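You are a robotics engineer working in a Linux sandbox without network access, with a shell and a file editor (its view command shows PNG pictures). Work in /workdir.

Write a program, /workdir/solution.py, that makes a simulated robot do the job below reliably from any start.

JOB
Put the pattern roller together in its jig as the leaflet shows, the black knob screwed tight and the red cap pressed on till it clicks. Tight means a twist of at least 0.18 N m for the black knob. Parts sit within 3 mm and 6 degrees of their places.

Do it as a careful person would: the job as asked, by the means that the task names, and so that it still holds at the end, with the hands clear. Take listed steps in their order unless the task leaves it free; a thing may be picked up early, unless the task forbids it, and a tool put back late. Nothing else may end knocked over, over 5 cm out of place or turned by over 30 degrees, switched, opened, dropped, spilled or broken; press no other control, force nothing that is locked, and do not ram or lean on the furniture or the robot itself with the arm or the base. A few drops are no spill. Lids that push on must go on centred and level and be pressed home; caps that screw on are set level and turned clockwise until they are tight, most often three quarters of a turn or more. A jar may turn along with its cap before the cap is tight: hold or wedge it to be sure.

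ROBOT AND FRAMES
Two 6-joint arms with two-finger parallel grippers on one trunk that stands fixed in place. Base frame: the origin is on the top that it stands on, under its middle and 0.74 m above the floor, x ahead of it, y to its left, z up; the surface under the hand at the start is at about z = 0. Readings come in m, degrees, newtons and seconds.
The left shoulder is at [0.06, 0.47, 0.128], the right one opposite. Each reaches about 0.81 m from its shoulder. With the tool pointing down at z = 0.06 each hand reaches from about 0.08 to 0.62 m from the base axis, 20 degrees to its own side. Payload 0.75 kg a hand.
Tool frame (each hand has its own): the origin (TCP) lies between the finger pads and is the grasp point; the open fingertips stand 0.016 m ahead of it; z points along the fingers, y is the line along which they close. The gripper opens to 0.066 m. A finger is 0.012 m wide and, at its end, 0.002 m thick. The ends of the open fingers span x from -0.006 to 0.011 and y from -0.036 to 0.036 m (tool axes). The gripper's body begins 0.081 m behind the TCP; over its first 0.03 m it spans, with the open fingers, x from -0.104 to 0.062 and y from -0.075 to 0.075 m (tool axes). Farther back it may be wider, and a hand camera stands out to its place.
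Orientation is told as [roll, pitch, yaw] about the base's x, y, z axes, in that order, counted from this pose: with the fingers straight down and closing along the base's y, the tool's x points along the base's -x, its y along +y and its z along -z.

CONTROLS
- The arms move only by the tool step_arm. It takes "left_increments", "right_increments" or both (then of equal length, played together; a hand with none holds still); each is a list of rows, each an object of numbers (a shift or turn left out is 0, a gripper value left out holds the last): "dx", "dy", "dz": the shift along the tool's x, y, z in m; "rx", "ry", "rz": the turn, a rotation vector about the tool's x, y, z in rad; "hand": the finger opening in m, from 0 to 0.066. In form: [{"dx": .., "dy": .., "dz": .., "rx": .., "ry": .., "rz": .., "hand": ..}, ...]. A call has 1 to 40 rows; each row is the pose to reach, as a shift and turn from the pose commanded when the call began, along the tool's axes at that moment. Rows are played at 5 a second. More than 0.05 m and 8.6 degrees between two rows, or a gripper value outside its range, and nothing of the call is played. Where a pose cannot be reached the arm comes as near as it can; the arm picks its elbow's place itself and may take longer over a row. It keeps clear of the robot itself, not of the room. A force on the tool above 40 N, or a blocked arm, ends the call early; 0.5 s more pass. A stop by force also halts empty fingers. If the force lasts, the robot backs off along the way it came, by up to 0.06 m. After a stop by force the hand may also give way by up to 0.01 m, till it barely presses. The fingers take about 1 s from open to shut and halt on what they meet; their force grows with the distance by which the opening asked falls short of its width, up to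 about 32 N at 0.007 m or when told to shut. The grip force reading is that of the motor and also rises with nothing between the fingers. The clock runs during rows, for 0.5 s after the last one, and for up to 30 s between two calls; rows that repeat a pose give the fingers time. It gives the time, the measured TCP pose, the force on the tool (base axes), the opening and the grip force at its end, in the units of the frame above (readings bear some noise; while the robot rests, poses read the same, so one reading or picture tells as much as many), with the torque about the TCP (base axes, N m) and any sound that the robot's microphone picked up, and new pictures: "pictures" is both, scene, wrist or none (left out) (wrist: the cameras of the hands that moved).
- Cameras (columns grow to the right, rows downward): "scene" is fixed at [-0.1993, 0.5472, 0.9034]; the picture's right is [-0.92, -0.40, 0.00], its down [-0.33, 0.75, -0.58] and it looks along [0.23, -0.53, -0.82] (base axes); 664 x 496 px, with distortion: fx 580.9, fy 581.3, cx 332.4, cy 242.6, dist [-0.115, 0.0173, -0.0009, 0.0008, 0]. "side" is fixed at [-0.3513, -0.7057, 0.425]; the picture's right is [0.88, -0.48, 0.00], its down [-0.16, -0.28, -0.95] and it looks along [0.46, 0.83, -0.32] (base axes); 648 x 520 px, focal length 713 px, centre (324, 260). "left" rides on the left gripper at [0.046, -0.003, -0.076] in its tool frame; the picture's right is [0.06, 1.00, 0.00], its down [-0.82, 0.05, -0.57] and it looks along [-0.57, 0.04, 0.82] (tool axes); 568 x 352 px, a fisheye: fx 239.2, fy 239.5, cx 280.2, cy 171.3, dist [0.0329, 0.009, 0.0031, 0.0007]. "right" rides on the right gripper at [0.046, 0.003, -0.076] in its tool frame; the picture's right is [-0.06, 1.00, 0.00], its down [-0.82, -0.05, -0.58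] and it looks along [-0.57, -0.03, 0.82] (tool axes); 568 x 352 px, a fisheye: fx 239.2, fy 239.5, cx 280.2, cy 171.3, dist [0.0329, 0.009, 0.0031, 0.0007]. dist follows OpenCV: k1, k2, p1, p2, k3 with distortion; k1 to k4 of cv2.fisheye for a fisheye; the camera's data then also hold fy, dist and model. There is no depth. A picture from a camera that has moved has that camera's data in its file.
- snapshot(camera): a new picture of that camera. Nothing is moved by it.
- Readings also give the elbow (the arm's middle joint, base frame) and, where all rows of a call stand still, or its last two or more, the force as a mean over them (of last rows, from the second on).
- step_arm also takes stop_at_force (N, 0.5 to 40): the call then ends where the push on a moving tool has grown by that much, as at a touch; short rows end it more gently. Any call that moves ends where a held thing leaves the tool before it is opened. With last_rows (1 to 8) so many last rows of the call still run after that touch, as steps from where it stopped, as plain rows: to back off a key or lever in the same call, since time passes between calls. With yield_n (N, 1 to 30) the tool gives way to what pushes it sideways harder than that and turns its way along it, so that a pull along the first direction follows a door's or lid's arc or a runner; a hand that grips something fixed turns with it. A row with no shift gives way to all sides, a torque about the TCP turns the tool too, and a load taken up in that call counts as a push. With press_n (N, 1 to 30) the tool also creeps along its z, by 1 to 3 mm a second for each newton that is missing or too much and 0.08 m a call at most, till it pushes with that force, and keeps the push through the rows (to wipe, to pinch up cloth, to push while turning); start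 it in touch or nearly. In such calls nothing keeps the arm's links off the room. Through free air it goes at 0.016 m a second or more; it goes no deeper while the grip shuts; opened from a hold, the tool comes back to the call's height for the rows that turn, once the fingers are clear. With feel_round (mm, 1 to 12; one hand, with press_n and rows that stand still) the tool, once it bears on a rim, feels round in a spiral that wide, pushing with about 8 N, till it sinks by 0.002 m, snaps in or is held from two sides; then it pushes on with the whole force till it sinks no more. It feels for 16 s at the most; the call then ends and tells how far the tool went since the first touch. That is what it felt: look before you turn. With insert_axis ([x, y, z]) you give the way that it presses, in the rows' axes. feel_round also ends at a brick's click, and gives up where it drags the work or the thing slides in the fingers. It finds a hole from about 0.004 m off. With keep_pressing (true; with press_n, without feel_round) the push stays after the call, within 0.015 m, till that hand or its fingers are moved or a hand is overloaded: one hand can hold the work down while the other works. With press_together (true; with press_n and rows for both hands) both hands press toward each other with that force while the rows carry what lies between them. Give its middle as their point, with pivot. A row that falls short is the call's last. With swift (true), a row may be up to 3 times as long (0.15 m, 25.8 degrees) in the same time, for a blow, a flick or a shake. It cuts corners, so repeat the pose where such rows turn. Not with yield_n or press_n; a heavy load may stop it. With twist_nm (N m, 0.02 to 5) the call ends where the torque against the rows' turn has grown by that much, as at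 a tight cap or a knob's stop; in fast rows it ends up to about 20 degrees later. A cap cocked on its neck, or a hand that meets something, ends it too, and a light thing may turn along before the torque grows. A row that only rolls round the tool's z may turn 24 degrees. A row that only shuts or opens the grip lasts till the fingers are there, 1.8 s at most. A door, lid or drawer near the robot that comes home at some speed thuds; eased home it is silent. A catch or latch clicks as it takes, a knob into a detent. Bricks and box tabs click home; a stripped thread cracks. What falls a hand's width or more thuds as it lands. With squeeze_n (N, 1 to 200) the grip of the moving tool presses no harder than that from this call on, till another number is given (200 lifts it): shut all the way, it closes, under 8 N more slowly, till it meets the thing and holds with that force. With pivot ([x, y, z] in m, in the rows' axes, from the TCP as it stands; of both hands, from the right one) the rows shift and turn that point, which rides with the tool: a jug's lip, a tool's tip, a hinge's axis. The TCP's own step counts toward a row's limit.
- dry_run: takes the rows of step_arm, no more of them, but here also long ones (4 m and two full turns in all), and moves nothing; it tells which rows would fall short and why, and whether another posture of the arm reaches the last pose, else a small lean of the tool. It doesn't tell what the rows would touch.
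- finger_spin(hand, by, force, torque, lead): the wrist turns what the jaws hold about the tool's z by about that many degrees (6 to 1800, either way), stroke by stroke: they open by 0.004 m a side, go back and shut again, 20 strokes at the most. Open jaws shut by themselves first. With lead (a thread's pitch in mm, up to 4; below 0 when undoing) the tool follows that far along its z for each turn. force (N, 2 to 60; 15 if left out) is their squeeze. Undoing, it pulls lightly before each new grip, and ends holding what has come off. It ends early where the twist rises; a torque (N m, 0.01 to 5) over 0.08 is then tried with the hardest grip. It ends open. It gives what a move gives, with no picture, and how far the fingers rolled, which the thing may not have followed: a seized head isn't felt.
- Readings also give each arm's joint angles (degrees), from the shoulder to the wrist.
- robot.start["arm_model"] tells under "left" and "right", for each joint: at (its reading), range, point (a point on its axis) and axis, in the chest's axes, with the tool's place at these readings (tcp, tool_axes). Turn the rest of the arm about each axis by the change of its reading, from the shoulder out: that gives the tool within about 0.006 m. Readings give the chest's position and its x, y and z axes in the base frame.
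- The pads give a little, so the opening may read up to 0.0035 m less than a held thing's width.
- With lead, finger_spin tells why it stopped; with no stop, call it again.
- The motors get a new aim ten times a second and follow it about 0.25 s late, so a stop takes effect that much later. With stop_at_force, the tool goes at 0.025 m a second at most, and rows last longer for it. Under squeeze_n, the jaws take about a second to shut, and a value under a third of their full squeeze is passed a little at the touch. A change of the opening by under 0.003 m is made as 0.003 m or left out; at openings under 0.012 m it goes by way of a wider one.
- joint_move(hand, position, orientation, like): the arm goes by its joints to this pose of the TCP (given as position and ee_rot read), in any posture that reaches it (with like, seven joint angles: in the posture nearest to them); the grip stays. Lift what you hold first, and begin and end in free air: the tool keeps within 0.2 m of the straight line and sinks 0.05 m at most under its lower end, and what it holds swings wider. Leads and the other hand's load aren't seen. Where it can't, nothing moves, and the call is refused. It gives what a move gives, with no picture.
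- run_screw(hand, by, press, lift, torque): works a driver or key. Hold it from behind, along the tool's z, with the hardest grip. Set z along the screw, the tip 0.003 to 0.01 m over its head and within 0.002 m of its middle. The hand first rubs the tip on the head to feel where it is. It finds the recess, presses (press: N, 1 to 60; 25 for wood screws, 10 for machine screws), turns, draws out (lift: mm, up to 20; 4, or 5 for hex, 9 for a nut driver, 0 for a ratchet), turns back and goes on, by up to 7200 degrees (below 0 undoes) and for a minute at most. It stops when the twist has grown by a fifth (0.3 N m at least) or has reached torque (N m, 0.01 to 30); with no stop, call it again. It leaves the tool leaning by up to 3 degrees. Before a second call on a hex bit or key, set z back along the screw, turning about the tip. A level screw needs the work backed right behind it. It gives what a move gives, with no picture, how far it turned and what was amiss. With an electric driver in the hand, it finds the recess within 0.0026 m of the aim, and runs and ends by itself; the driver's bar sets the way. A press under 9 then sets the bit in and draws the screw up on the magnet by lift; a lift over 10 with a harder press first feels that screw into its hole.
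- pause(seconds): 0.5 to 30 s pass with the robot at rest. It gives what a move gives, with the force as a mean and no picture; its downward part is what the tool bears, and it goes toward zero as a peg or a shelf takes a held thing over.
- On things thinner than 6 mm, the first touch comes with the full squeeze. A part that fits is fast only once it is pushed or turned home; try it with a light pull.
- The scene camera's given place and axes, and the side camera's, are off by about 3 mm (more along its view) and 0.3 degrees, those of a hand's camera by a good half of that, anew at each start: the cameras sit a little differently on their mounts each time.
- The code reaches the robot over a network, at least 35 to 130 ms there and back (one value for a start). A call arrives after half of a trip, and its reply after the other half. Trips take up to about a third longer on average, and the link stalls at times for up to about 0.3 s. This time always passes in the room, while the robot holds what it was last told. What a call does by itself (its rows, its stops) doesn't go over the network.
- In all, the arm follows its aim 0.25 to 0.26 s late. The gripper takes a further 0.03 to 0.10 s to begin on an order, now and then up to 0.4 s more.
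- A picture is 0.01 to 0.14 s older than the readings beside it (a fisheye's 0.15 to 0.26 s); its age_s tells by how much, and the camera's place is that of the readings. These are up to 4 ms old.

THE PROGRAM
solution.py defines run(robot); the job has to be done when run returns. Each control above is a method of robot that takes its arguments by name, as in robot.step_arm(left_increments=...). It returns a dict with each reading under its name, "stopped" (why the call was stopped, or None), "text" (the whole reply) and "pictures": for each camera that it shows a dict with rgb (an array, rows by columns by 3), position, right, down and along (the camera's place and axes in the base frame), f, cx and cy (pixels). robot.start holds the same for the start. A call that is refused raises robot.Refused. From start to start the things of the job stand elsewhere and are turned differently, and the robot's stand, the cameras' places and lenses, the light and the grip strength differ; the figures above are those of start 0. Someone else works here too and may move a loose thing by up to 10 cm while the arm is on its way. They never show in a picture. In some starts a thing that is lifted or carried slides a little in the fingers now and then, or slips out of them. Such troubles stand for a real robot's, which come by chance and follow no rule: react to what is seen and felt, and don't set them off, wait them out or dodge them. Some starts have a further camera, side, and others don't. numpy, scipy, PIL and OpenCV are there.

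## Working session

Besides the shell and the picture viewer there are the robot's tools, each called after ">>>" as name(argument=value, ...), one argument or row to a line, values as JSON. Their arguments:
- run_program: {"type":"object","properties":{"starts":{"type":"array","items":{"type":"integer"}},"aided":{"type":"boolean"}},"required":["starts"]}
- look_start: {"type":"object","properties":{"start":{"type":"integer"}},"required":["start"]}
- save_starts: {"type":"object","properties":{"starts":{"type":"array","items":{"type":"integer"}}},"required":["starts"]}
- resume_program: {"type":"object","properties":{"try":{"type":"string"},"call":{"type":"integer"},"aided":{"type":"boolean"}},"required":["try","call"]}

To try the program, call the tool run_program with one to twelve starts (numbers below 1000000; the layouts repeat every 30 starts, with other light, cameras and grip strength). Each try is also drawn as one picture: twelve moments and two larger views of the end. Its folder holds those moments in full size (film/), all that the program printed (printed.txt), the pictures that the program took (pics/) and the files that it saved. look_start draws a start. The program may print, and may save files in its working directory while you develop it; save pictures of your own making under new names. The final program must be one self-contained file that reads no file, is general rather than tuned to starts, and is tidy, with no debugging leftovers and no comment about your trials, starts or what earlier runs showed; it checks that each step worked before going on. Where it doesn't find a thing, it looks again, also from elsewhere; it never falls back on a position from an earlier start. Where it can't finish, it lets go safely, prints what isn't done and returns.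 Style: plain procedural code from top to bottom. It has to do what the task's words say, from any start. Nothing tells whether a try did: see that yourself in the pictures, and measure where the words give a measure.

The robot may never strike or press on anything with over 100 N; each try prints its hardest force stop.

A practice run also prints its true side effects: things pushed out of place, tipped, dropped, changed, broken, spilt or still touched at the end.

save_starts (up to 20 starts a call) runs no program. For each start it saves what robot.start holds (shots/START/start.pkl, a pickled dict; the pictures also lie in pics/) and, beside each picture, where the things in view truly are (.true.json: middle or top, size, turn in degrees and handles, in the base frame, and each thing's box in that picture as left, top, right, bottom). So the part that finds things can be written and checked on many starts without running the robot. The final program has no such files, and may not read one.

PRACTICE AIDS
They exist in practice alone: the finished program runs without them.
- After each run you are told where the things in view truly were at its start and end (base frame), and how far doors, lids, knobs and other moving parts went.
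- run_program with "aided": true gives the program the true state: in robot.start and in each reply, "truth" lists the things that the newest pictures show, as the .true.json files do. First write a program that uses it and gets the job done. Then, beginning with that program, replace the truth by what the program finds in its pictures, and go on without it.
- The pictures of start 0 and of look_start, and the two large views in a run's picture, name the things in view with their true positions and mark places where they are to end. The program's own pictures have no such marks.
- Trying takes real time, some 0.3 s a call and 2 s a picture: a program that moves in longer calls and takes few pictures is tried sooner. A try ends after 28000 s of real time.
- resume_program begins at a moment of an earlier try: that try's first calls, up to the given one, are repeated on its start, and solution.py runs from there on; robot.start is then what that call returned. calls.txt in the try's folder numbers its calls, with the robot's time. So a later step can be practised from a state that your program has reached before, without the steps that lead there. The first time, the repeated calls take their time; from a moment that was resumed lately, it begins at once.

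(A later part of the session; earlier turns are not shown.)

View /workdir/dev/a.png

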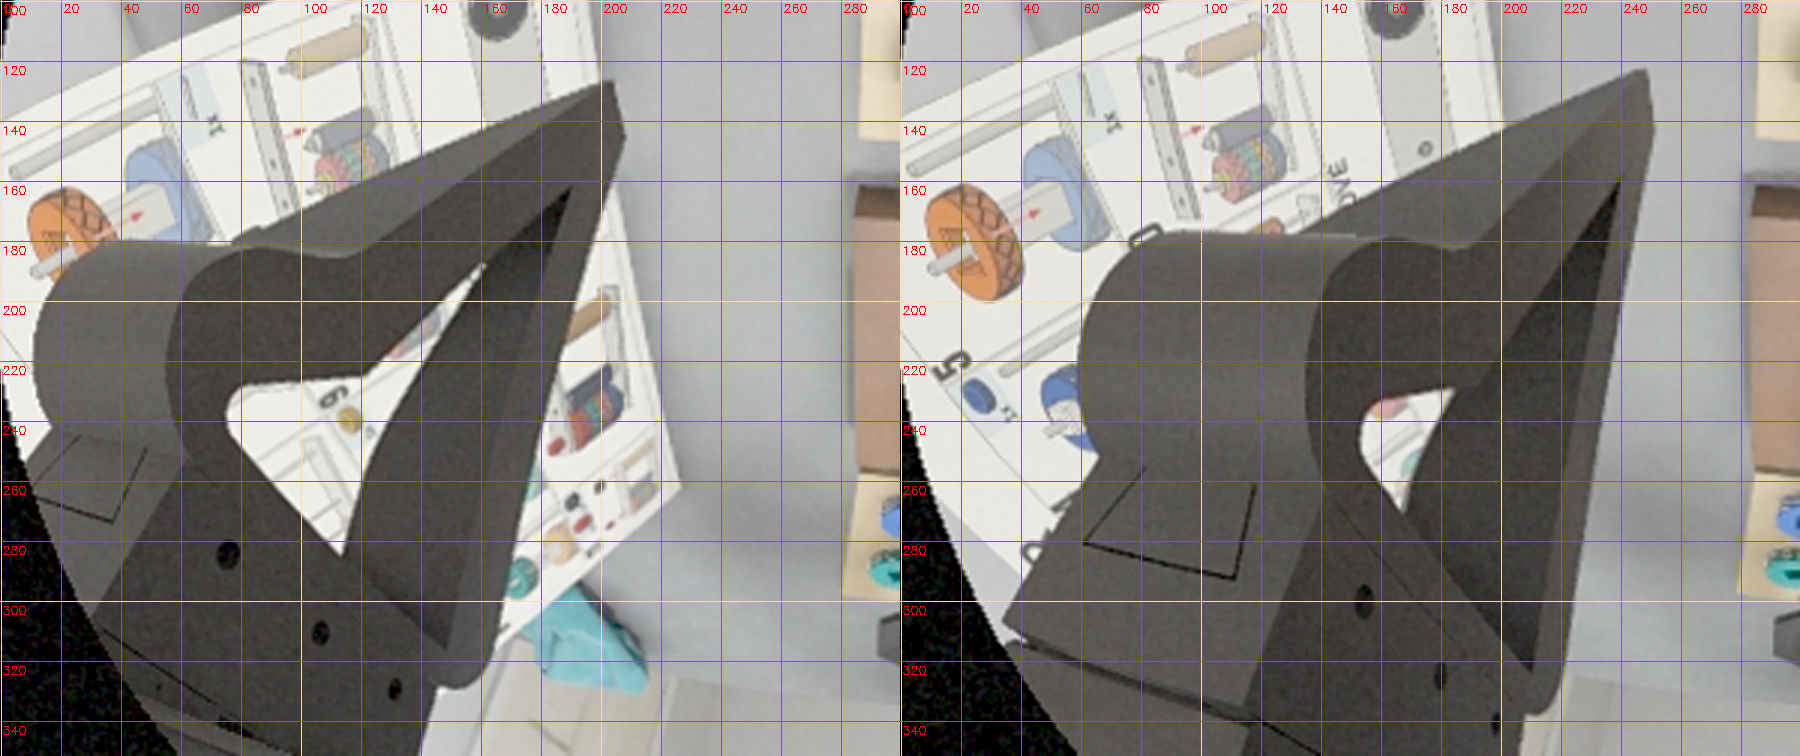

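```bash
cd /workdir; ls; ls dev runs
```

```text
dev
pics
runs
shots
solution.py
start0
dev:
a.png
an1.py
an2.py
an3.py
an4.py
b.png
base.py
cam.py
crop.py
e1.py
e2.py
e3.py
e4.py
fing.py
kin.py
leaf.py
mont.py
sheet0.png
sheet12.png
sheet24.png
survey.py
trk.py

runs:
002_start1
004_start0
005_start0
006_start0
007_start1
008_start36
008_start37
008_start49
008_start53
008_start54
008_start57
008_start68
008_start70
```

```bash
cd /workdir; cat dev/base.py; cat dev/cam.py; cat dev/trk.py; cat dev/kin.py; cat dev/an2.py; cat dev/mont.py dev/crop.py
```

```text
import numpy as np, cv2, pickle, time
from scipy.spatial.transform import Rotation as Rot

DOWN = np.diag([-1.0, 1.0, -1.0])
LOG = []

def rot_of(rpy):
    return Rot.from_euler('xyz', rpy, degrees=True).as_matrix() @ DOWN

class G: pass
def init(robot):
    G.robot = robot; G.last = robot.start; G.n = 0
    LOG.append(('start', None, strip(robot.start)))
def strip(r):
    return {k: v for k, v in r.items()}
def call(name, tag='', **kw):
    r = getattr(G.robot, name)(**kw)
    G.n += 1
    if name != 'dry_run':
        G.last = {**G.last, **r}
    LOG.append((name + ':' + tag, kw, strip(r)))
    return r
def pose(h):
    return np.array(G.last[h + '_position']), rot_of(G.last[h + '_ee_rot'])
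def rows_to(h, p, R, step=0.025, ang=6.0, hand=None, hold=1):
    p0, R0 = pose(h)
    d = R0.T @ (np.array(p) - p0); w = Rot.from_matrix(R0.T @ R).as_rotvec()
    n = int(max(1, np.ceil(np.linalg.norm(d) / step), np.ceil(np.degrees(np.linalg.norm(w)) / ang)))
    rows = []
    for i in list(range(1, n + 1)) + [n] * hold:
        r = dict(zip(('dx', 'dy', 'dz', 'rx', 'ry', 'rz'), map(float, np.r_[d, w] * i / n)))
        if hand is not None: r['hand'] = hand
        rows.append(r)
    return rows
def go(h, p, rpy, pic='none', tag='', **kw):
    opts = {k: kw.pop(k) for k in ('step', 'ang', 'hand', 'hold') if k in kw}
    r = call('step_arm', tag, **{h + '_increments': rows_to(h, p, rot_of(rpy), **opts)}, pictures=pic, **kw)
    print(G.n, tag, h, 'want', np.round(p, 4), rpy, 'got', r[h + '_position'], r[h + '_ee_rot'], 'F', r[h + '_contact_force'], 'j', r[h + '_joint angles'], r['stopped'], 't', r['time_s'])
    return r
def dry(h, p, rpy):
    r = call('dry_run', **{h + '_increments': rows_to(h, p, rot_of(rpy), step=0.05, ang=20, hold=0)})
    print('dry', h, p, rpy, r['text'])
def save():
    pickle.dump(LOG, open('log.pkl', 'wb'))
CMD = {}
def cgo(h, p, rpy, pic='none', tag='', step=0.025, ang=6.0, hand=None, hold=1, show=True, **kw):
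    if h not in CMD: CMD[h] = pose(h)
    p0, R0 = CMD[h]; R = rot_of(rpy) if np.ndim(rpy) == 1 else rpy; p = np.array(p, float)
    d = R0.T @ (p - p0); w = Rot.from_matrix(R0.T @ R).as_rotvec()
    n = int(max(1, np.ceil(np.linalg.norm(d) / step), np.ceil(np.degrees(np.linalg.norm(w)) / ang)))
    rows = []
    for i in list(range(1, n + 1)) + [n] * hold:
        r = dict(zip(('dx', 'dy', 'dz', 'rx', 'ry', 'rz'), map(float, np.r_[d, w] * i / n)))
        if hand is not None: r['hand'] = hand
        rows.append(r)
    r = call('step_arm', tag, **{h + '_increments': rows}, pictures=pic, **kw)
    CMD[h] = (p, R); LOG[-1][2]['cmd'] = (h, p, R)
    q, Q = pose(h)
    if show: print(G.n, tag, h, 'cmd', np.round(p, 4), 'err', np.round((q - p) * 1000, 1), np.round(np.degrees(Rot.from_matrix(Q @ R.T).as_rotvec()), 1), 'F', r[h + '_contact_force'], 'gap', r[h + '_finger_gap'], r['stopped'], 't', r['time_s'])
    return r
import numpy as np, cv2, pickle, json
def cam_R(p): return np.stack([p['right'],p['down'],p['along']],1)
def proj_c(p, X):
    X=np.asarray(X,float)
    if p.get('model')=='fisheye':
        r=np.hypot(X[...,0],X[...,1])+1e-12; th=np.arctan2(r,X[...,2]); k=p['dist']; t2=th*th
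        s=th*(1+t2*(k[0]+t2*(k[1]+t2*(k[2]+t2*k[3]))))/r
        x,y=X[...,0]*s,X[...,1]*s
    else:
        x,y=X[...,0]/X[...,2],X[...,1]/X[...,2]
        if 'dist' in p:
            k=p['dist']; r2=x*x+y*y; s=1+r2*(k[0]+r2*(k[1]+r2*k[4]))
            x,y=x*s+2*k[2]*x*y+k[3]*(r2+2*x*x), y*s+k[2]*(r2+2*y*y)+2*k[3]*x*y
    return np.stack([p['f']*x+p['cx'],p.get('fy',p['f'])*y+p['cy']],-1)
def proj(p,X): return proj_c(p,(np.asarray(X)-p['position'])@cam_R(p))
import numpy as np, cv2
from scipy.spatial.transform import Rotation as Rot
from cam import *
def T_of(R,p):
    T=np.eye(4); T[:3,:3]=R; T[:3,3]=p; return T
def ex(v): return T_of(Rot.from_rotvec(v[3:]).as_matrix(), v[:3])
def lg(T): return np.r_[T[:3,3], Rot.from_matrix(T[:3,:3]).as_rotvec()]
def ap(T,P): return P@T[:3,:3].T+T[:3,3]
inv=np.linalg.inv
def seg(a,b,out,step=0.004,m=0.002):
    a,b=np.array(a,float),np.array(b,float); L=np.linalg.norm(b-a); t=(b-a)/L
    s=np.linspace(m,L-m,max(2,int(L/step))); P=a+s[:,None]*t
    return np.c_[P,np.tile(t,(len(s),1)),np.tile(out,(len(s),1))]
def circ(x,y,r,z,n=40,sg=1):
    a=np.arange(n)*2*np.pi/n; c,s,o=np.cos(a),np.sin(a),np.zeros(n)
    return np.c_[x+r*c,y+r*s,o+z,-s,c,o,sg*c,sg*s,o]
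def rect(hx,hy,z,step=.004):
    return np.vstack([seg((-hx,-hy,z),(hx,-hy,z),(0,-1,0),step),seg((-hx,hy,z),(hx,hy,z),(0,1,0),step),seg((-hx,-hy,z),(-hx,hy,z),(-1,0,0),step),seg((hx,-hy,z),(hx,hy,z),(1,0,0),step)])
def sides(x,y,r,z0,z1,e,step=.003):
    d=np.hypot(e[0]-x,e[1]-y)
    if d<r*1.5: return np.zeros((0,9))
    b=np.arctan2(e[1]-y,e[0]-x); o=[]
    for a in (b+np.arccos(r/d),b-np.arccos(r/d)):
        c,s=np.cos(a),np.sin(a); o.append(seg((x+r*c,y+r*s,z0),(x+r*c,y+r*s,z1),(c,s,0),step,0.001))
    return np.vstack(o)
def profiles(img,cam,Tcw,E,L,st=0.5):
    Pc=ap(Tcw,E[:,:3]); uv=proj_c(cam,Pc)
    t=proj_c(cam,ap(Tcw,E[:,:3]+1e-4*E[:,3:6]))-uv; t/=np.linalg.norm(t,axis=1,keepdims=True)+1e-12
    n=np.c_[t[:,1],-t[:,0]]; o=proj_c(cam,ap(Tcw,E[:,:3]+1e-4*E[:,6:9]))-uv
    n*=np.where((n*o).sum(1)<0,-1,1)[:,None]
    s=np.arange(-L,L+st/2,st); acc=0
    for k in (-1.5,0,1.5):
        q=(uv[:,None]+k*t[:,None]+s[None,:,None]*n[:,None]).astype(np.float32)
        acc=acc+cv2.remap(img,q[...,0],q[...,1],cv2.INTER_LINEAR,borderMode=cv2.BORDER_REPLICATE)/3
    return uv,n,s,acc
def darkmask(rgb):
    g=cv2.GaussianBlur(rgb.max(2),(0,0),1)
    m=cv2.morphologyEx((g<60).astype(np.uint8),cv2.MORPH_OPEN,np.ones((5,5)))
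    n,l=cv2.connectedComponents(m); keep=np.isin(l,[l[340,60],l[340,500],l[2,2],l[2,565]])&(m>0)
    keep=cv2.dilate(keep.astype(np.uint8),np.ones((9,9))); keep[:3]=1; keep[-3:]=1
    return keep
def look(mask,uv):
    x=np.clip(np.round(uv[:,0]).astype(int),0,mask.shape[1]-1); y=np.clip(np.round(uv[:,1]).astype(int),0,mask.shape[0]-1)
    return mask[y,x]
def match(img,mask,cam,Tcw,E,W,sig,L=None):
    uv,n,s,pr=profiles(img,cam,Tcw,E,L or max(4,3*sig))
    d=(pr[:,2:]-pr[:,:-2]); s=s[1:-1]
    r=np.where(np.abs(W).sum(1)[:,None]>0,np.einsum('nmc,nc->nm',d,W),np.linalg.norm(d,axis=2))
    pk=np.zeros_like(r); c=r[:,1:-1]; pk[:,1:-1]=np.where((c>=r[:,:-2])&(c>r[:,2:]),np.maximum(c,0),0)
    sc=np.sqrt(pk)*np.exp(-s**2/(2*sig**2*2)); k=np.clip(sc.argmax(1),1,len(s)-2); i=np.arange(len(k))
    a,b,c=r[i,k-1],r[i,k],r[i,k+1]; off=s[k]+0.5*np.clip(0.5*(a-c)/(a-2*b+c-1e-9),-1,1)
    tgt=uv+off[:,None]*n
    w=np.clip((pk[i,k]-0.01)/0.04,0,1)*(look(mask,tgt)==0)*(look(mask,uv)==0)
    return tgt,n,w
def feat(rgb):
    a=np.log(cv2.GaussianBlur(rgb.astype(np.float32),(0,0),0.6)+12)
    return a
import numpy as np
from trk import *
from base import rot_of
IDX=[0,1,3,4,5,6]
def arm_of(start,h):
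    m=start['arm_model'][h]; c=np.array(start['chest position'])
    ax=np.array(m['axis'])[IDX]; ax/=np.linalg.norm(ax,axis=1,keepdims=True)
    R=Rot.from_matrix(np.array(m['tool_axes']).T).as_matrix()
    return dict(q0=np.radians(m['at'])[IDX],pt=np.array(m['point'])[IDX]+c,ax=ax,T=T_of(R,np.array(m['tcp'])+c))
def fk(a,q):
    T=np.eye(4); ax=[];pt=[]
    for i in range(6):
        ax.append(T[:3,:3]@a['ax'][i]); pt.append(ap(T,a['pt'][i]))
        R=Rot.from_rotvec(a['ax'][i]*(q[i]-a['q0'][i])).as_matrix(); T=T@T_of(R,a['pt'][i]-R@a['pt'][i])
    T=T@a['T']; ax=np.array(ax); pt=np.array(pt)
    return T,np.vstack([np.cross(ax,T[:3,3]-pt).T,ax.T])
def diff(A,B): return np.r_[A[:3,3]-B[:3,3],Rot.from_matrix(A[:3,:3]@B[:3,:3].T).as_rotvec()]
def ik(a,T,q):
    q=q.copy()
    for i in range(20):
        F,J=fk(a,q); e=diff(T,F); q+=np.linalg.solve(J.T@J+1e-6*np.eye(6),J.T@e)
        if np.abs(e).max()<1e-6: break
    return q
def rd(r,h): return T_of(rot_of(r[h+'_ee_rot']),r[h+'_position']), np.radians(r[h+'_joint angles'])[IDX]
import sys; sys.path.insert(0,'dev')
from trk import *
from base import rot_of
from scipy.optimize import least_squares
L=pickle.load(open(sys.argv[1]+'/log.pkl','rb'))
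out=[(r['cmd'][0],r) for name,kw,r in L if name.endswith(':jig')]
J=T_of(np.eye(3),[.125,.03,0])
def model(e):
    A=rect(.018,.075,.031); WA=np.tile([-.1,-.3,-.6],(len(A),1))
    B=rect(.055,.095,.03); vis=((e-B[:,:3])*B[:,6:9]).sum(1)>0; B[vis,2]=0
    WB=np.tile([-.7,0,.7],(len(B),1))
    return np.vstack([A,B]),np.vstack([WA,WB])
res=[]; ims=[]; D={}
for i,(h,r) in enumerate(out):
    p=r['pictures'][h]; img=feat(p['rgb']); mask=darkmask(p['rgb'])
    T0=inv(J)@T_of(cam_R(p),p['position']); T=T0@D.get(h,np.eye(4))
    for sig in ([14,14,10,7] if h not in D else [])+[5,3,2,1.2,1]:
        E,W=model(T[:3,3]); tgt,n,w=match(img,mask,p,inv(T),E,W,sig)
        f=lambda v: np.r_[w*((proj_c(p,ap(inv(T@ex(v)),E[:,:3]))-tgt)*n).sum(1)]
        s=least_squares(f,np.zeros(6),loss='cauchy',f_scale=sig*.4,x_scale=[.001]*3+[.005]*3); T=T@ex(s.x)
    D[h]=inv(T0)@T; e=np.abs(s.fun[w>.5])
    Tt=inv(J)@T_of(rot_of(r[h+'_ee_rot']),r[h+'_position']); Tr=T@inv(T0)@Tt
    print(i,h,'n',len(e),'med %.2f'%np.median(e),'tcp err mm',np.round((Tr[:3,3]-Tt[:3,3])*1000,1),'rot',np.round(np.degrees(Rot.from_matrix(Tr[:3,:3]@Tt[:3,:3].T).as_rotvec()),2), 'cam', np.round((T[:3,3]-T0[:3,3])*1000,1),'mount',np.round((inv(Tt)@T0)[:3,3]*1000,1))
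    res.append((h,r,J@T))
    if i in (0,11,15,23,36,40):
        im=cv2.resize(p['rgb'][:,:,::-1],None,fx=2,fy=2,interpolation=cv2.INTER_CUBIC)
        for q,ww in zip(proj_c(p,ap(inv(T),E[:,:3])),w): cv2.circle(im,(int(q[0]*2+.5),int(q[1]*2+.5)),1,(0,255,0) if ww>.5 else (0,0,255),-1)
        ims.append(im[:500,300:-300])
cv2.imwrite('dev/a.png',np.vstack([np.hstack(ims[:3]),np.hstack(ims[3:])]))
pickle.dump(res,open(sys.argv[1]+'/poses.pkl','wb'))
import sys, cv2, numpy as np, os
# mont.py out cols scale files...
out=sys.argv[1]; cols=int(sys.argv[2]); sc=float(sys.argv[3]); ims=[]
for f in sys.argv[4:]:
    a=cv2.imread(f)
    a=cv2.resize(a,None,fx=sc,fy=sc,interpolation=cv2.INTER_CUBIC)
    cv2.putText(a,os.path.basename(f)[:-4],(4,16),cv2.FONT_HERSHEY_SIMPLEX,0.55,(0,255,255),1)
    ims.append(a)
H=max(a.shape[0] for a in ims); W=max(a.shape[1] for a in ims)
ims=[cv2.copyMakeBorder(a,0,H-a.shape[0],0,W-a.shape[1],cv2.BORDER_CONSTANT) for a in ims]
while len(ims)%cols: ims.append(np.zeros_like(ims[0]))
cv2.imwrite(out,np.vstack([np.hstack(ims[i:i+cols]) for i in range(0,len(ims),cols)]))
import sys, cv2, numpy as np, os
# crop.py out cols size  file:x:y:half ...
out=sys.argv[1]; cols=int(sys.argv[2]); S=int(sys.argv[3]); ims=[]
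for s in sys.argv[4:]:
    f,x,y,h=s.split(':'); x,y,h=int(x),int(y),int(h)
    a=cv2.copyMakeBorder(cv2.imread(f),200,200,200,200,cv2.BORDER_CONSTANT)[y-h+200:y+h+200,x-h+200:x+h+200]
    a=cv2.resize(a,(S,S),interpolation=cv2.INTER_CUBIC)
    cv2.putText(a,os.path.basename(f)[:-4],(4,16),cv2.FONT_HERSHEY_SIMPLEX,0.5,(0,255,255),1)
    ims.append(a)
while len(ims)%cols: ims.append(np.zeros_like(ims[0]))
cv2.imwrite(out,np.vstack([np.hstack(ims[i:i+cols]) for i in range(0,len(ims),cols)]))
```

View /workdir/start0/pics/000_scene.png

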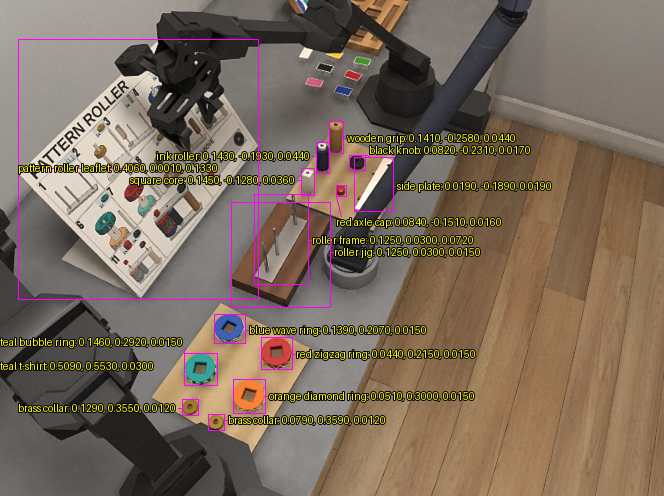

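```bash
cd /workdir; ls runs/007_start1/pics runs/008_start36/pics; cat dev/e3.py; cat dev/survey.py; cat shots/0/pics/000_scene.true.json | head -c 3000
```

```text
runs/007_start1/pics:
000_left.json
000_left.png
000_right.json
000_right.png
000_scene.json
000_scene.png
000_side.json
000_side.png
001_right.json
001_right.png
001_scene.json
001_scene.png
002_left.json
002_left.png
002_scene.json
002_scene.png
003_left.json
003_left.png
004_left.json
004_left.png
006_left.json
006_left.png
007_left.json
007_left.png
008_left.json
008_left.png
009_left.json
009_left.png
013_left.json
013_left.png
015_left.json
015_left.png
017_right.json
017_right.png
019_right.json
019_right.png
020_right.json
020_right.png
021_right.json
021_right.png
023_right.json
023_right.png
027_right.json
027_right.png
028_right.json
028_right.png
030_right.json
030_right.png
031_right.json
031_right.png
032_right.json
032_right.png
035_right.json
035_right.png
037_right.json
037_right.png

runs/008_start36/pics:
000_left.json
000_left.png
000_right.json
000_right.png
000_scene.json
000_scene.png
000_side.json
000_side.png
001_right.json
001_right.png
001_scene.json
001_scene.png
002_left.json
002_left.png
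002_scene.json
002_scene.png
003_left.json
003_left.png
004_left.json
004_left.png
007_left.json
007_left.png
008_left.json
008_left.png
011_right.json
011_right.png
012_right.json
012_right.png
015_right.json
015_right.png
016_right.json
016_right.png
018_right.json
018_right.png
import re
def limit(h, x, rpy, gap, tipz=0.0095):
    p0, R0 = CMD[h]; R = rot_of(rpy); w = Rot.from_matrix(R0.T @ R).as_rotvec()
    ys = np.r_[0.28, np.arange(0.33, 0.395, 0.002)]
    low = max(-(R @ np.array([a, b, 0.016]))[2] - 0.016 * -R[2, 2] for a in (-0.006, 0.006) for b in (-gap / 2, gap / 2))
    rows = []
    for y in ys:
        tip = np.array([x, y, tipz + low])
        d = R0.T @ (tip - R[:, 2] * 0.016 - p0)
        rows.append({**dict(zip(('dx', 'dy', 'dz', 'rx', 'ry', 'rz'), map(float, np.r_[d, w]))), 'hand': gap})
    t = call('dry_run', **{h + '_increments': rows})['text']
    LOG.pop()
    m = re.search(r'\(row (\d+): (.*?);', t)
    return '%.3f%s' % (ys[int(m.group(1)) - 1], 'B' if 'body' in m.group(2) else 'J') if m else 'free '
def run(robot):
    init(robot)
    try:
        cgo('left', [0.15, 0.27, 0.22], [0, 0, -90])
        cgo('left', [0.10, 0.27, 0.08], [0, 25, -90], 'both')
        print('rowgap', limit('left', 0.07, [0, 30, -90], 0.066), limit('left', 0.07, [0, 30, -90], 0.03))
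        for gap in (0.034, 0.0):
            cgo('left', [0.10, 0.27, 0.08], [0, 25, -90], hand=gap, hold=4)
            for x in (0.07, 0.10):
                for yaw in ((-135, -110, -90, -70, -45, 0, 45, 70) if gap else (-90,)):
                    print(gap, x, yaw, [(t, limit('left', x, [0, t, yaw], gap)) for t in ((0, 10, 20, 30, 45, 60, 75) if yaw < 0 else (0, -15, -30, -45, -60))])
            print('roll', [(t, limit('left', 0.07, [t, 0, 0], gap)) for t in (0, 15, 30, 45)])
            for z in (0.012, 0.016, 0.02, 0.03, 0.05):
                print('z', z, [(t, limit('left', 0.07, [0, t, -90], gap, z)) for t in (10, 20, 30, 45, 60)])
    finally:
        save()
import pickle, json, numpy as np, cv2
ims=[]
for s in range(30):
    d=pickle.load(open(f'shots/{s}/start.pkl','rb'))
    T={}
    for c in d['pictures']:
        for t in json.load(open(f'shots/{s}/pics/000_{c}.true.json'))['things']:
            T.setdefault(t['name'],[])
            if not any(u['centre']==t['centre'] for u in T[t['name']]): T[t['name']].append(t)
    p=d['pictures']['scene']
    print('==',s,list(d['pictures']),p['position'],p['f'],p['rgb'].shape,d['left_position'],d['right_position'],d['chest position'])
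    print('  ', '; '.join(f"{n.split()[0]}{n.split()[1][0] if len(n.split())>1 else ''} {t['centre'][0]:.3f},{t['centre'][1]:.3f},{t.get('yaw')}" for n in T for t in T[n]))
    ims.append(cv2.resize(p['rgb'][:,:,::-1],(498,372)))
for k in range(0,30,12):
    a=ims[k:k+12]
    while len(a)<12: a.append(np.zeros_like(a[0]))
    cv2.imwrite(f'dev/sheet{k}.png',np.vstack([np.hstack(a[i:i+4]) for i in range(0,12,4)]))
{"time_s": 0.0, "things": [{"name": "blue wave ring", "centre": [0.139, 0.207, 0.015], "size": [0.052, 0.052, 0.014], "yaw": -95.0, "tilt": 0, "foot_top_z": [0.008, 0.022], "box": [214, 314, 245, 343]}, {"name": "orange diamond ring", "centre": [0.051, 0.3, 0.015], "size": [0.052, 0.052, 0.014], "yaw": -83.0, "tilt": 0, "foot_top_z": [0.008, 0.022], "box": [233, 379, 265, 413]}, {"name": "teal bubble ring", "centre": [0.146, 0.292, 0.015], "size": [0.052, 0.052, 0.014], "yaw": -71.0, "tilt": 0, "foot_top_z": [0.008, 0.022], "box": [184, 353, 217, 385]}, {"name": "red zigzag ring", "centre": [0.044, 0.215, 0.015], "size": [0.052, 0.052, 0.014], "yaw": -59.0, "tilt": 0, "foot_top_z": [0.008, 0.022], "box": [261, 337, 292, 369]}, {"name": "brass collar", "centre": [0.079, 0.359, 0.012], "size": [0.024, 0.023, 0.008], "yaw": 85.0, "tilt": 0, "foot_top_z": [0.008, 0.016], "box": [208, 414, 224, 430]}, {"name": "brass collar", "centre": [0.129, 0.355, 0.012], "size": [0.024, 0.023, 0.008], "yaw": 85.0, "tilt": 0, "foot_top_z": [0.008, 0.016], "box": [182, 399, 198, 415]}, {"name": "square core", "centre": [0.145, -0.128, 0.036], "size": [0.018, 0.018, 0.056], "yaw": -92.0, "tilt": 0, "foot_top_z": [0.008, 0.064], "box": [301, 168, 314, 195]}, {"name": "ink roller", "centre": [0.143, -0.193, 0.044], "size": [0.026, 0.025, 0.071], "yaw": -92.0, "tilt": 0, "foot_top_z":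 [0.008, 0.079], "box": [316, 142, 329, 173]}, {"name": "wooden grip", "centre": [0.141, -0.258, 0.044], "size": [0.028, 0.027, 0.072], "yaw": -92.0, "tilt": 0, "foot_top_z": [0.008, 0.08], "box": [329, 121, 343, 153]}, {"name": "side plate", "centre": [0.019, -0.189, 0.019], "size": [0.15, 0.036, 0.006], "yaw": -92.0, "tilt": 0, "foot_top_z": [0.016, 0.022], "box": [354, 157, 393, 211]}, {"name": "black knob", "centre": [0.082, -0.231, 0.017], "size": [0.032, 0.03, 0.018], "yaw": 88.0, "tilt": 0, "foot_top_z": [0.008, 0.026], "box": [349, 155, 365, 170]}, {"name": "red axle cap", "centre": [0.084, -0.151, 0.016], "size": [0.018, 0.018, 0.015], "yaw": 88.0, "tilt": 0, "foot_top_z": [0.008, 0.023], "box": [336, 185, 346, 196]}, {"name": "pattern roller leaflet", "centre": [0.406, 0.001, 0.133], "size": [0.42, 0.193, 0.265], "yaw": -92.0, "tilt": 0, "foot_top_z": [0.0, 0.265], "box": [18, 39, 258, 299]}, {"name": "roller frame", "centre": [0.125, 0.03, 0.072], "size": [0.15, 0.036, 0.094], "yaw": -90.0, "tilt": 0, "foot_top_z": [0.025, 0.119], "box": [254, 194, 308, 284]}, {"name": "roller jig", "centre": [0.125, 0.03, 0.015], "size": [0.19, 0.11, 0.03], "yaw": -90.0, "tilt": 0, "foot_top_z": [0.0, 0.03], "box": [231, 202, 330, 307]}, {"name": "teal t-shirt", "centre": [0.509, 0.553, 0.03], "corners": [[0.428, 0.612, 0.05], [0.478, 0.428, 0.019], [0.613, 0.522, 0.002], [0.569, 0.632, 0.035]], "top_z": 0.078, "own_corners": [[0.543, 0.542, 0.002], [0.534, 0.484, 0.002], [0.553, 0.521, 0.023], [0.474, 0.553, 0.002]], "lies_open": 0.21, "neck": [0.476, 0.49, 0.003], "box": [-14, 352, -8, 378]}]}
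```

```bash
cd /workdir; python dev/mont.py dev/a.png 3 1 runs/007_start1/pics/0{03,04,06,07,08,09,13,15}_left.png runs/007_start1/pics/0{17,19,20,21}_right.png; python dev/mont.py dev/b.png 3 1 runs/007_start1/pics/0{23,27,28,30,31,32,35,37}_right.png
```

```text
(no output)
```

View /workdir/dev/a.png

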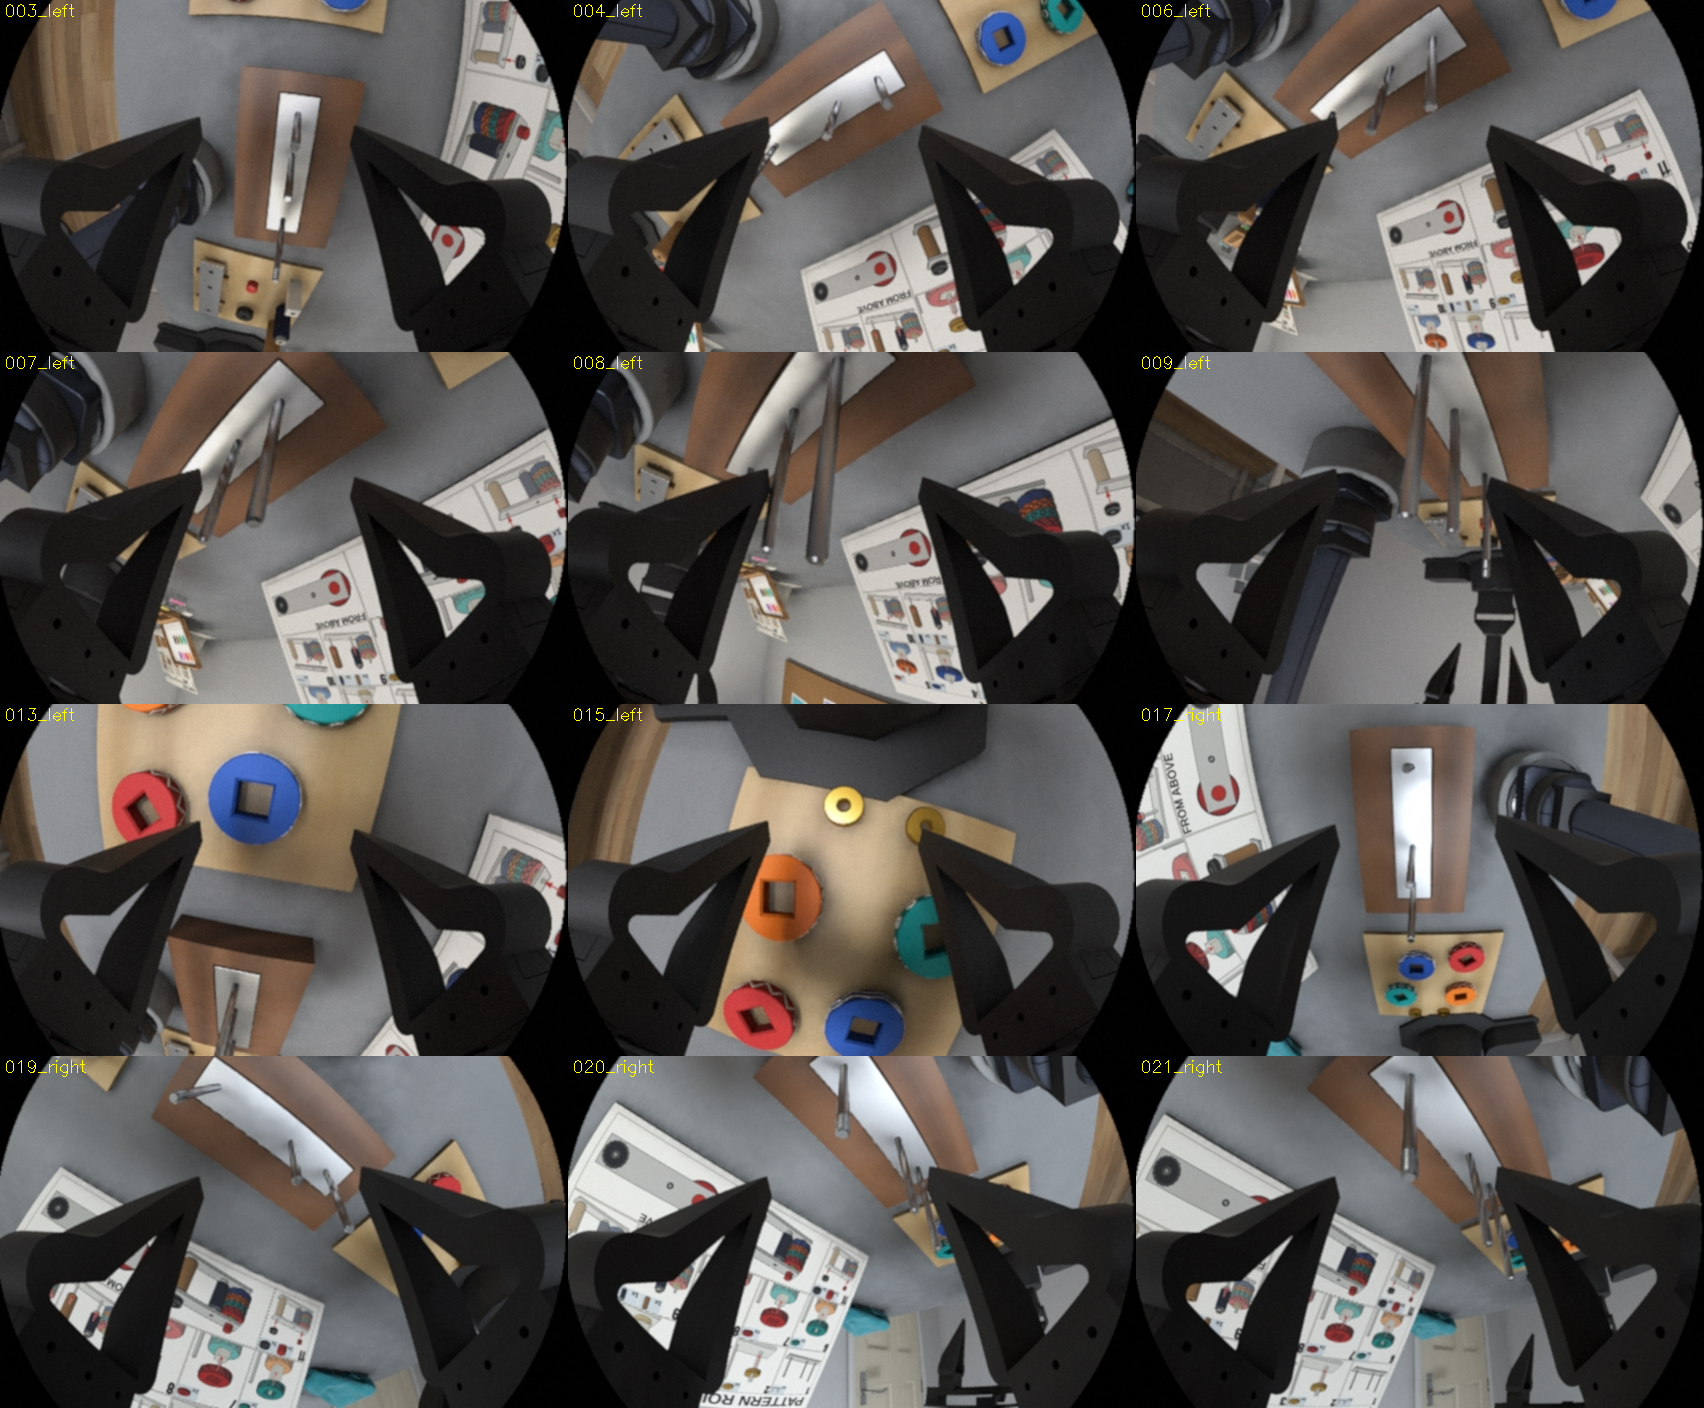

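View /workdir/dev/b.png

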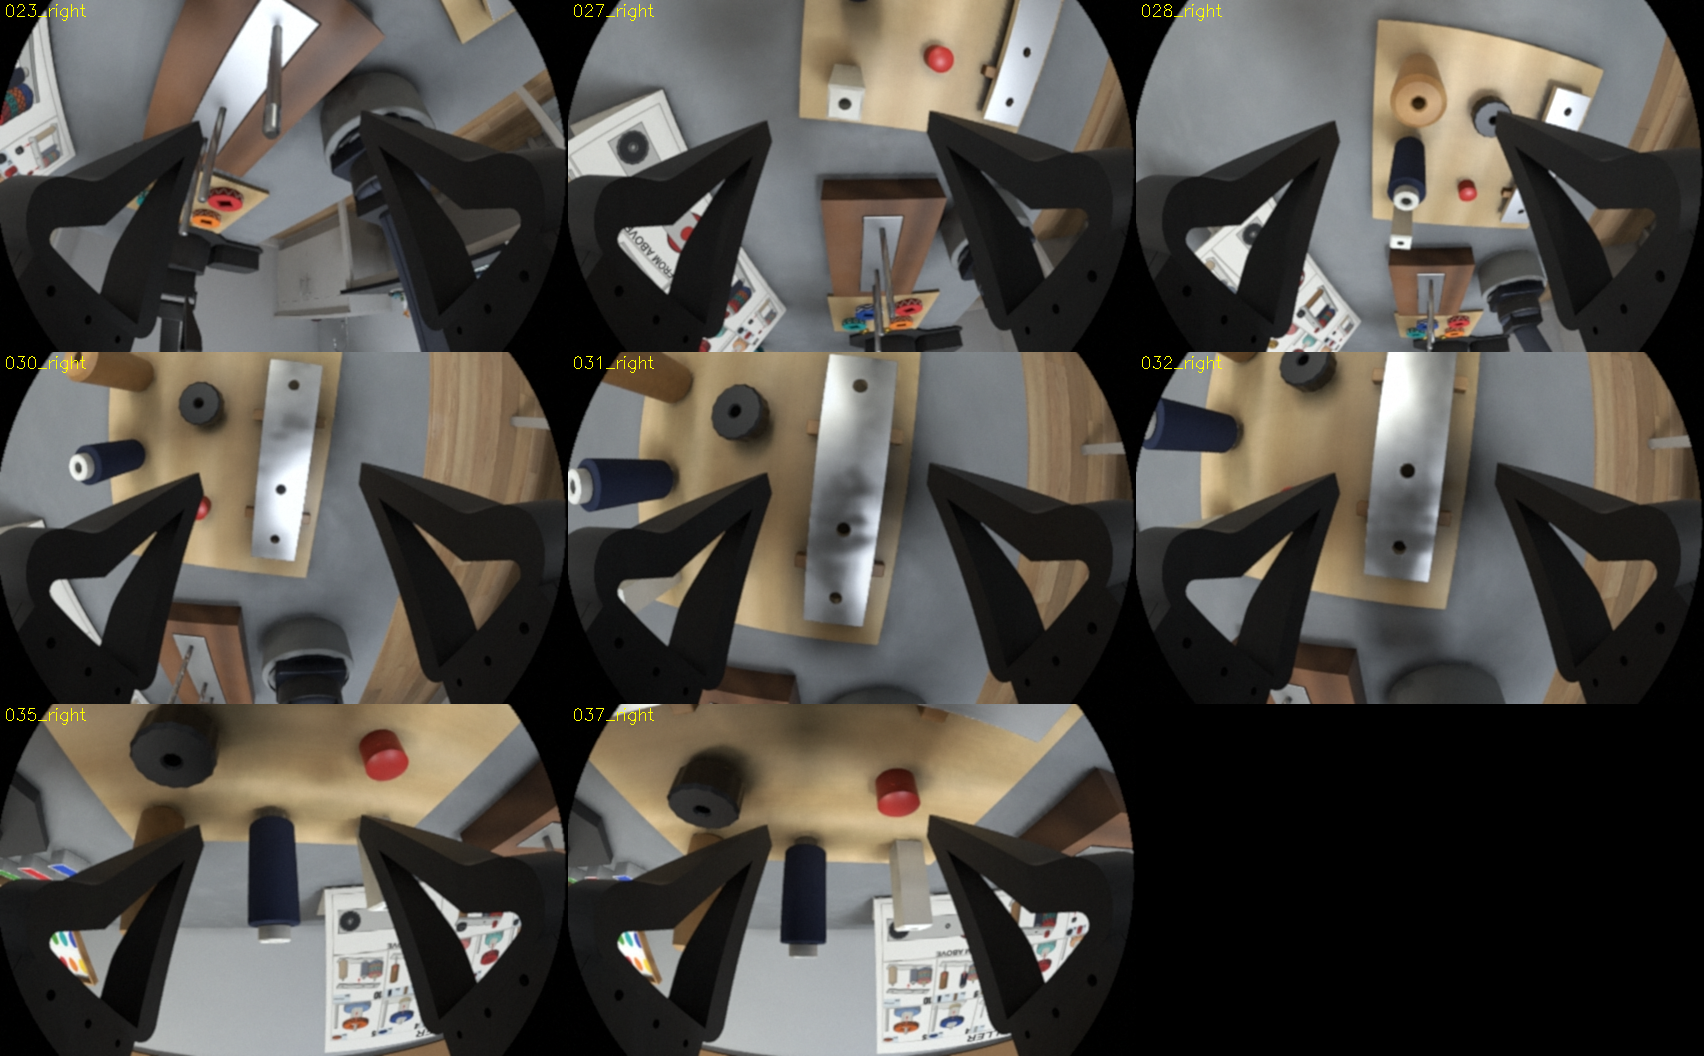

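```bash
cd /workdir; P=runs/007_start1/pics; python dev/crop.py dev/a.png 4 400 $P/008_left.png:250:195:25 $P/008_left.png:199:185:25 $P/021_right.png:274:105:25 $P/023_right.png:272:120:25 $P/015_left.png:276:102:28 $P/013_left.png:257:97:56 $P/027_right.png:278:93:32 $P/028_right.png:283:95:38 $P/028_right.png:272:185:32 $P/031_right.png:172:60:36 $P/037_right.png:329:88:32 $P/037_right.png:236:198:64
```

```text
(no output)
```

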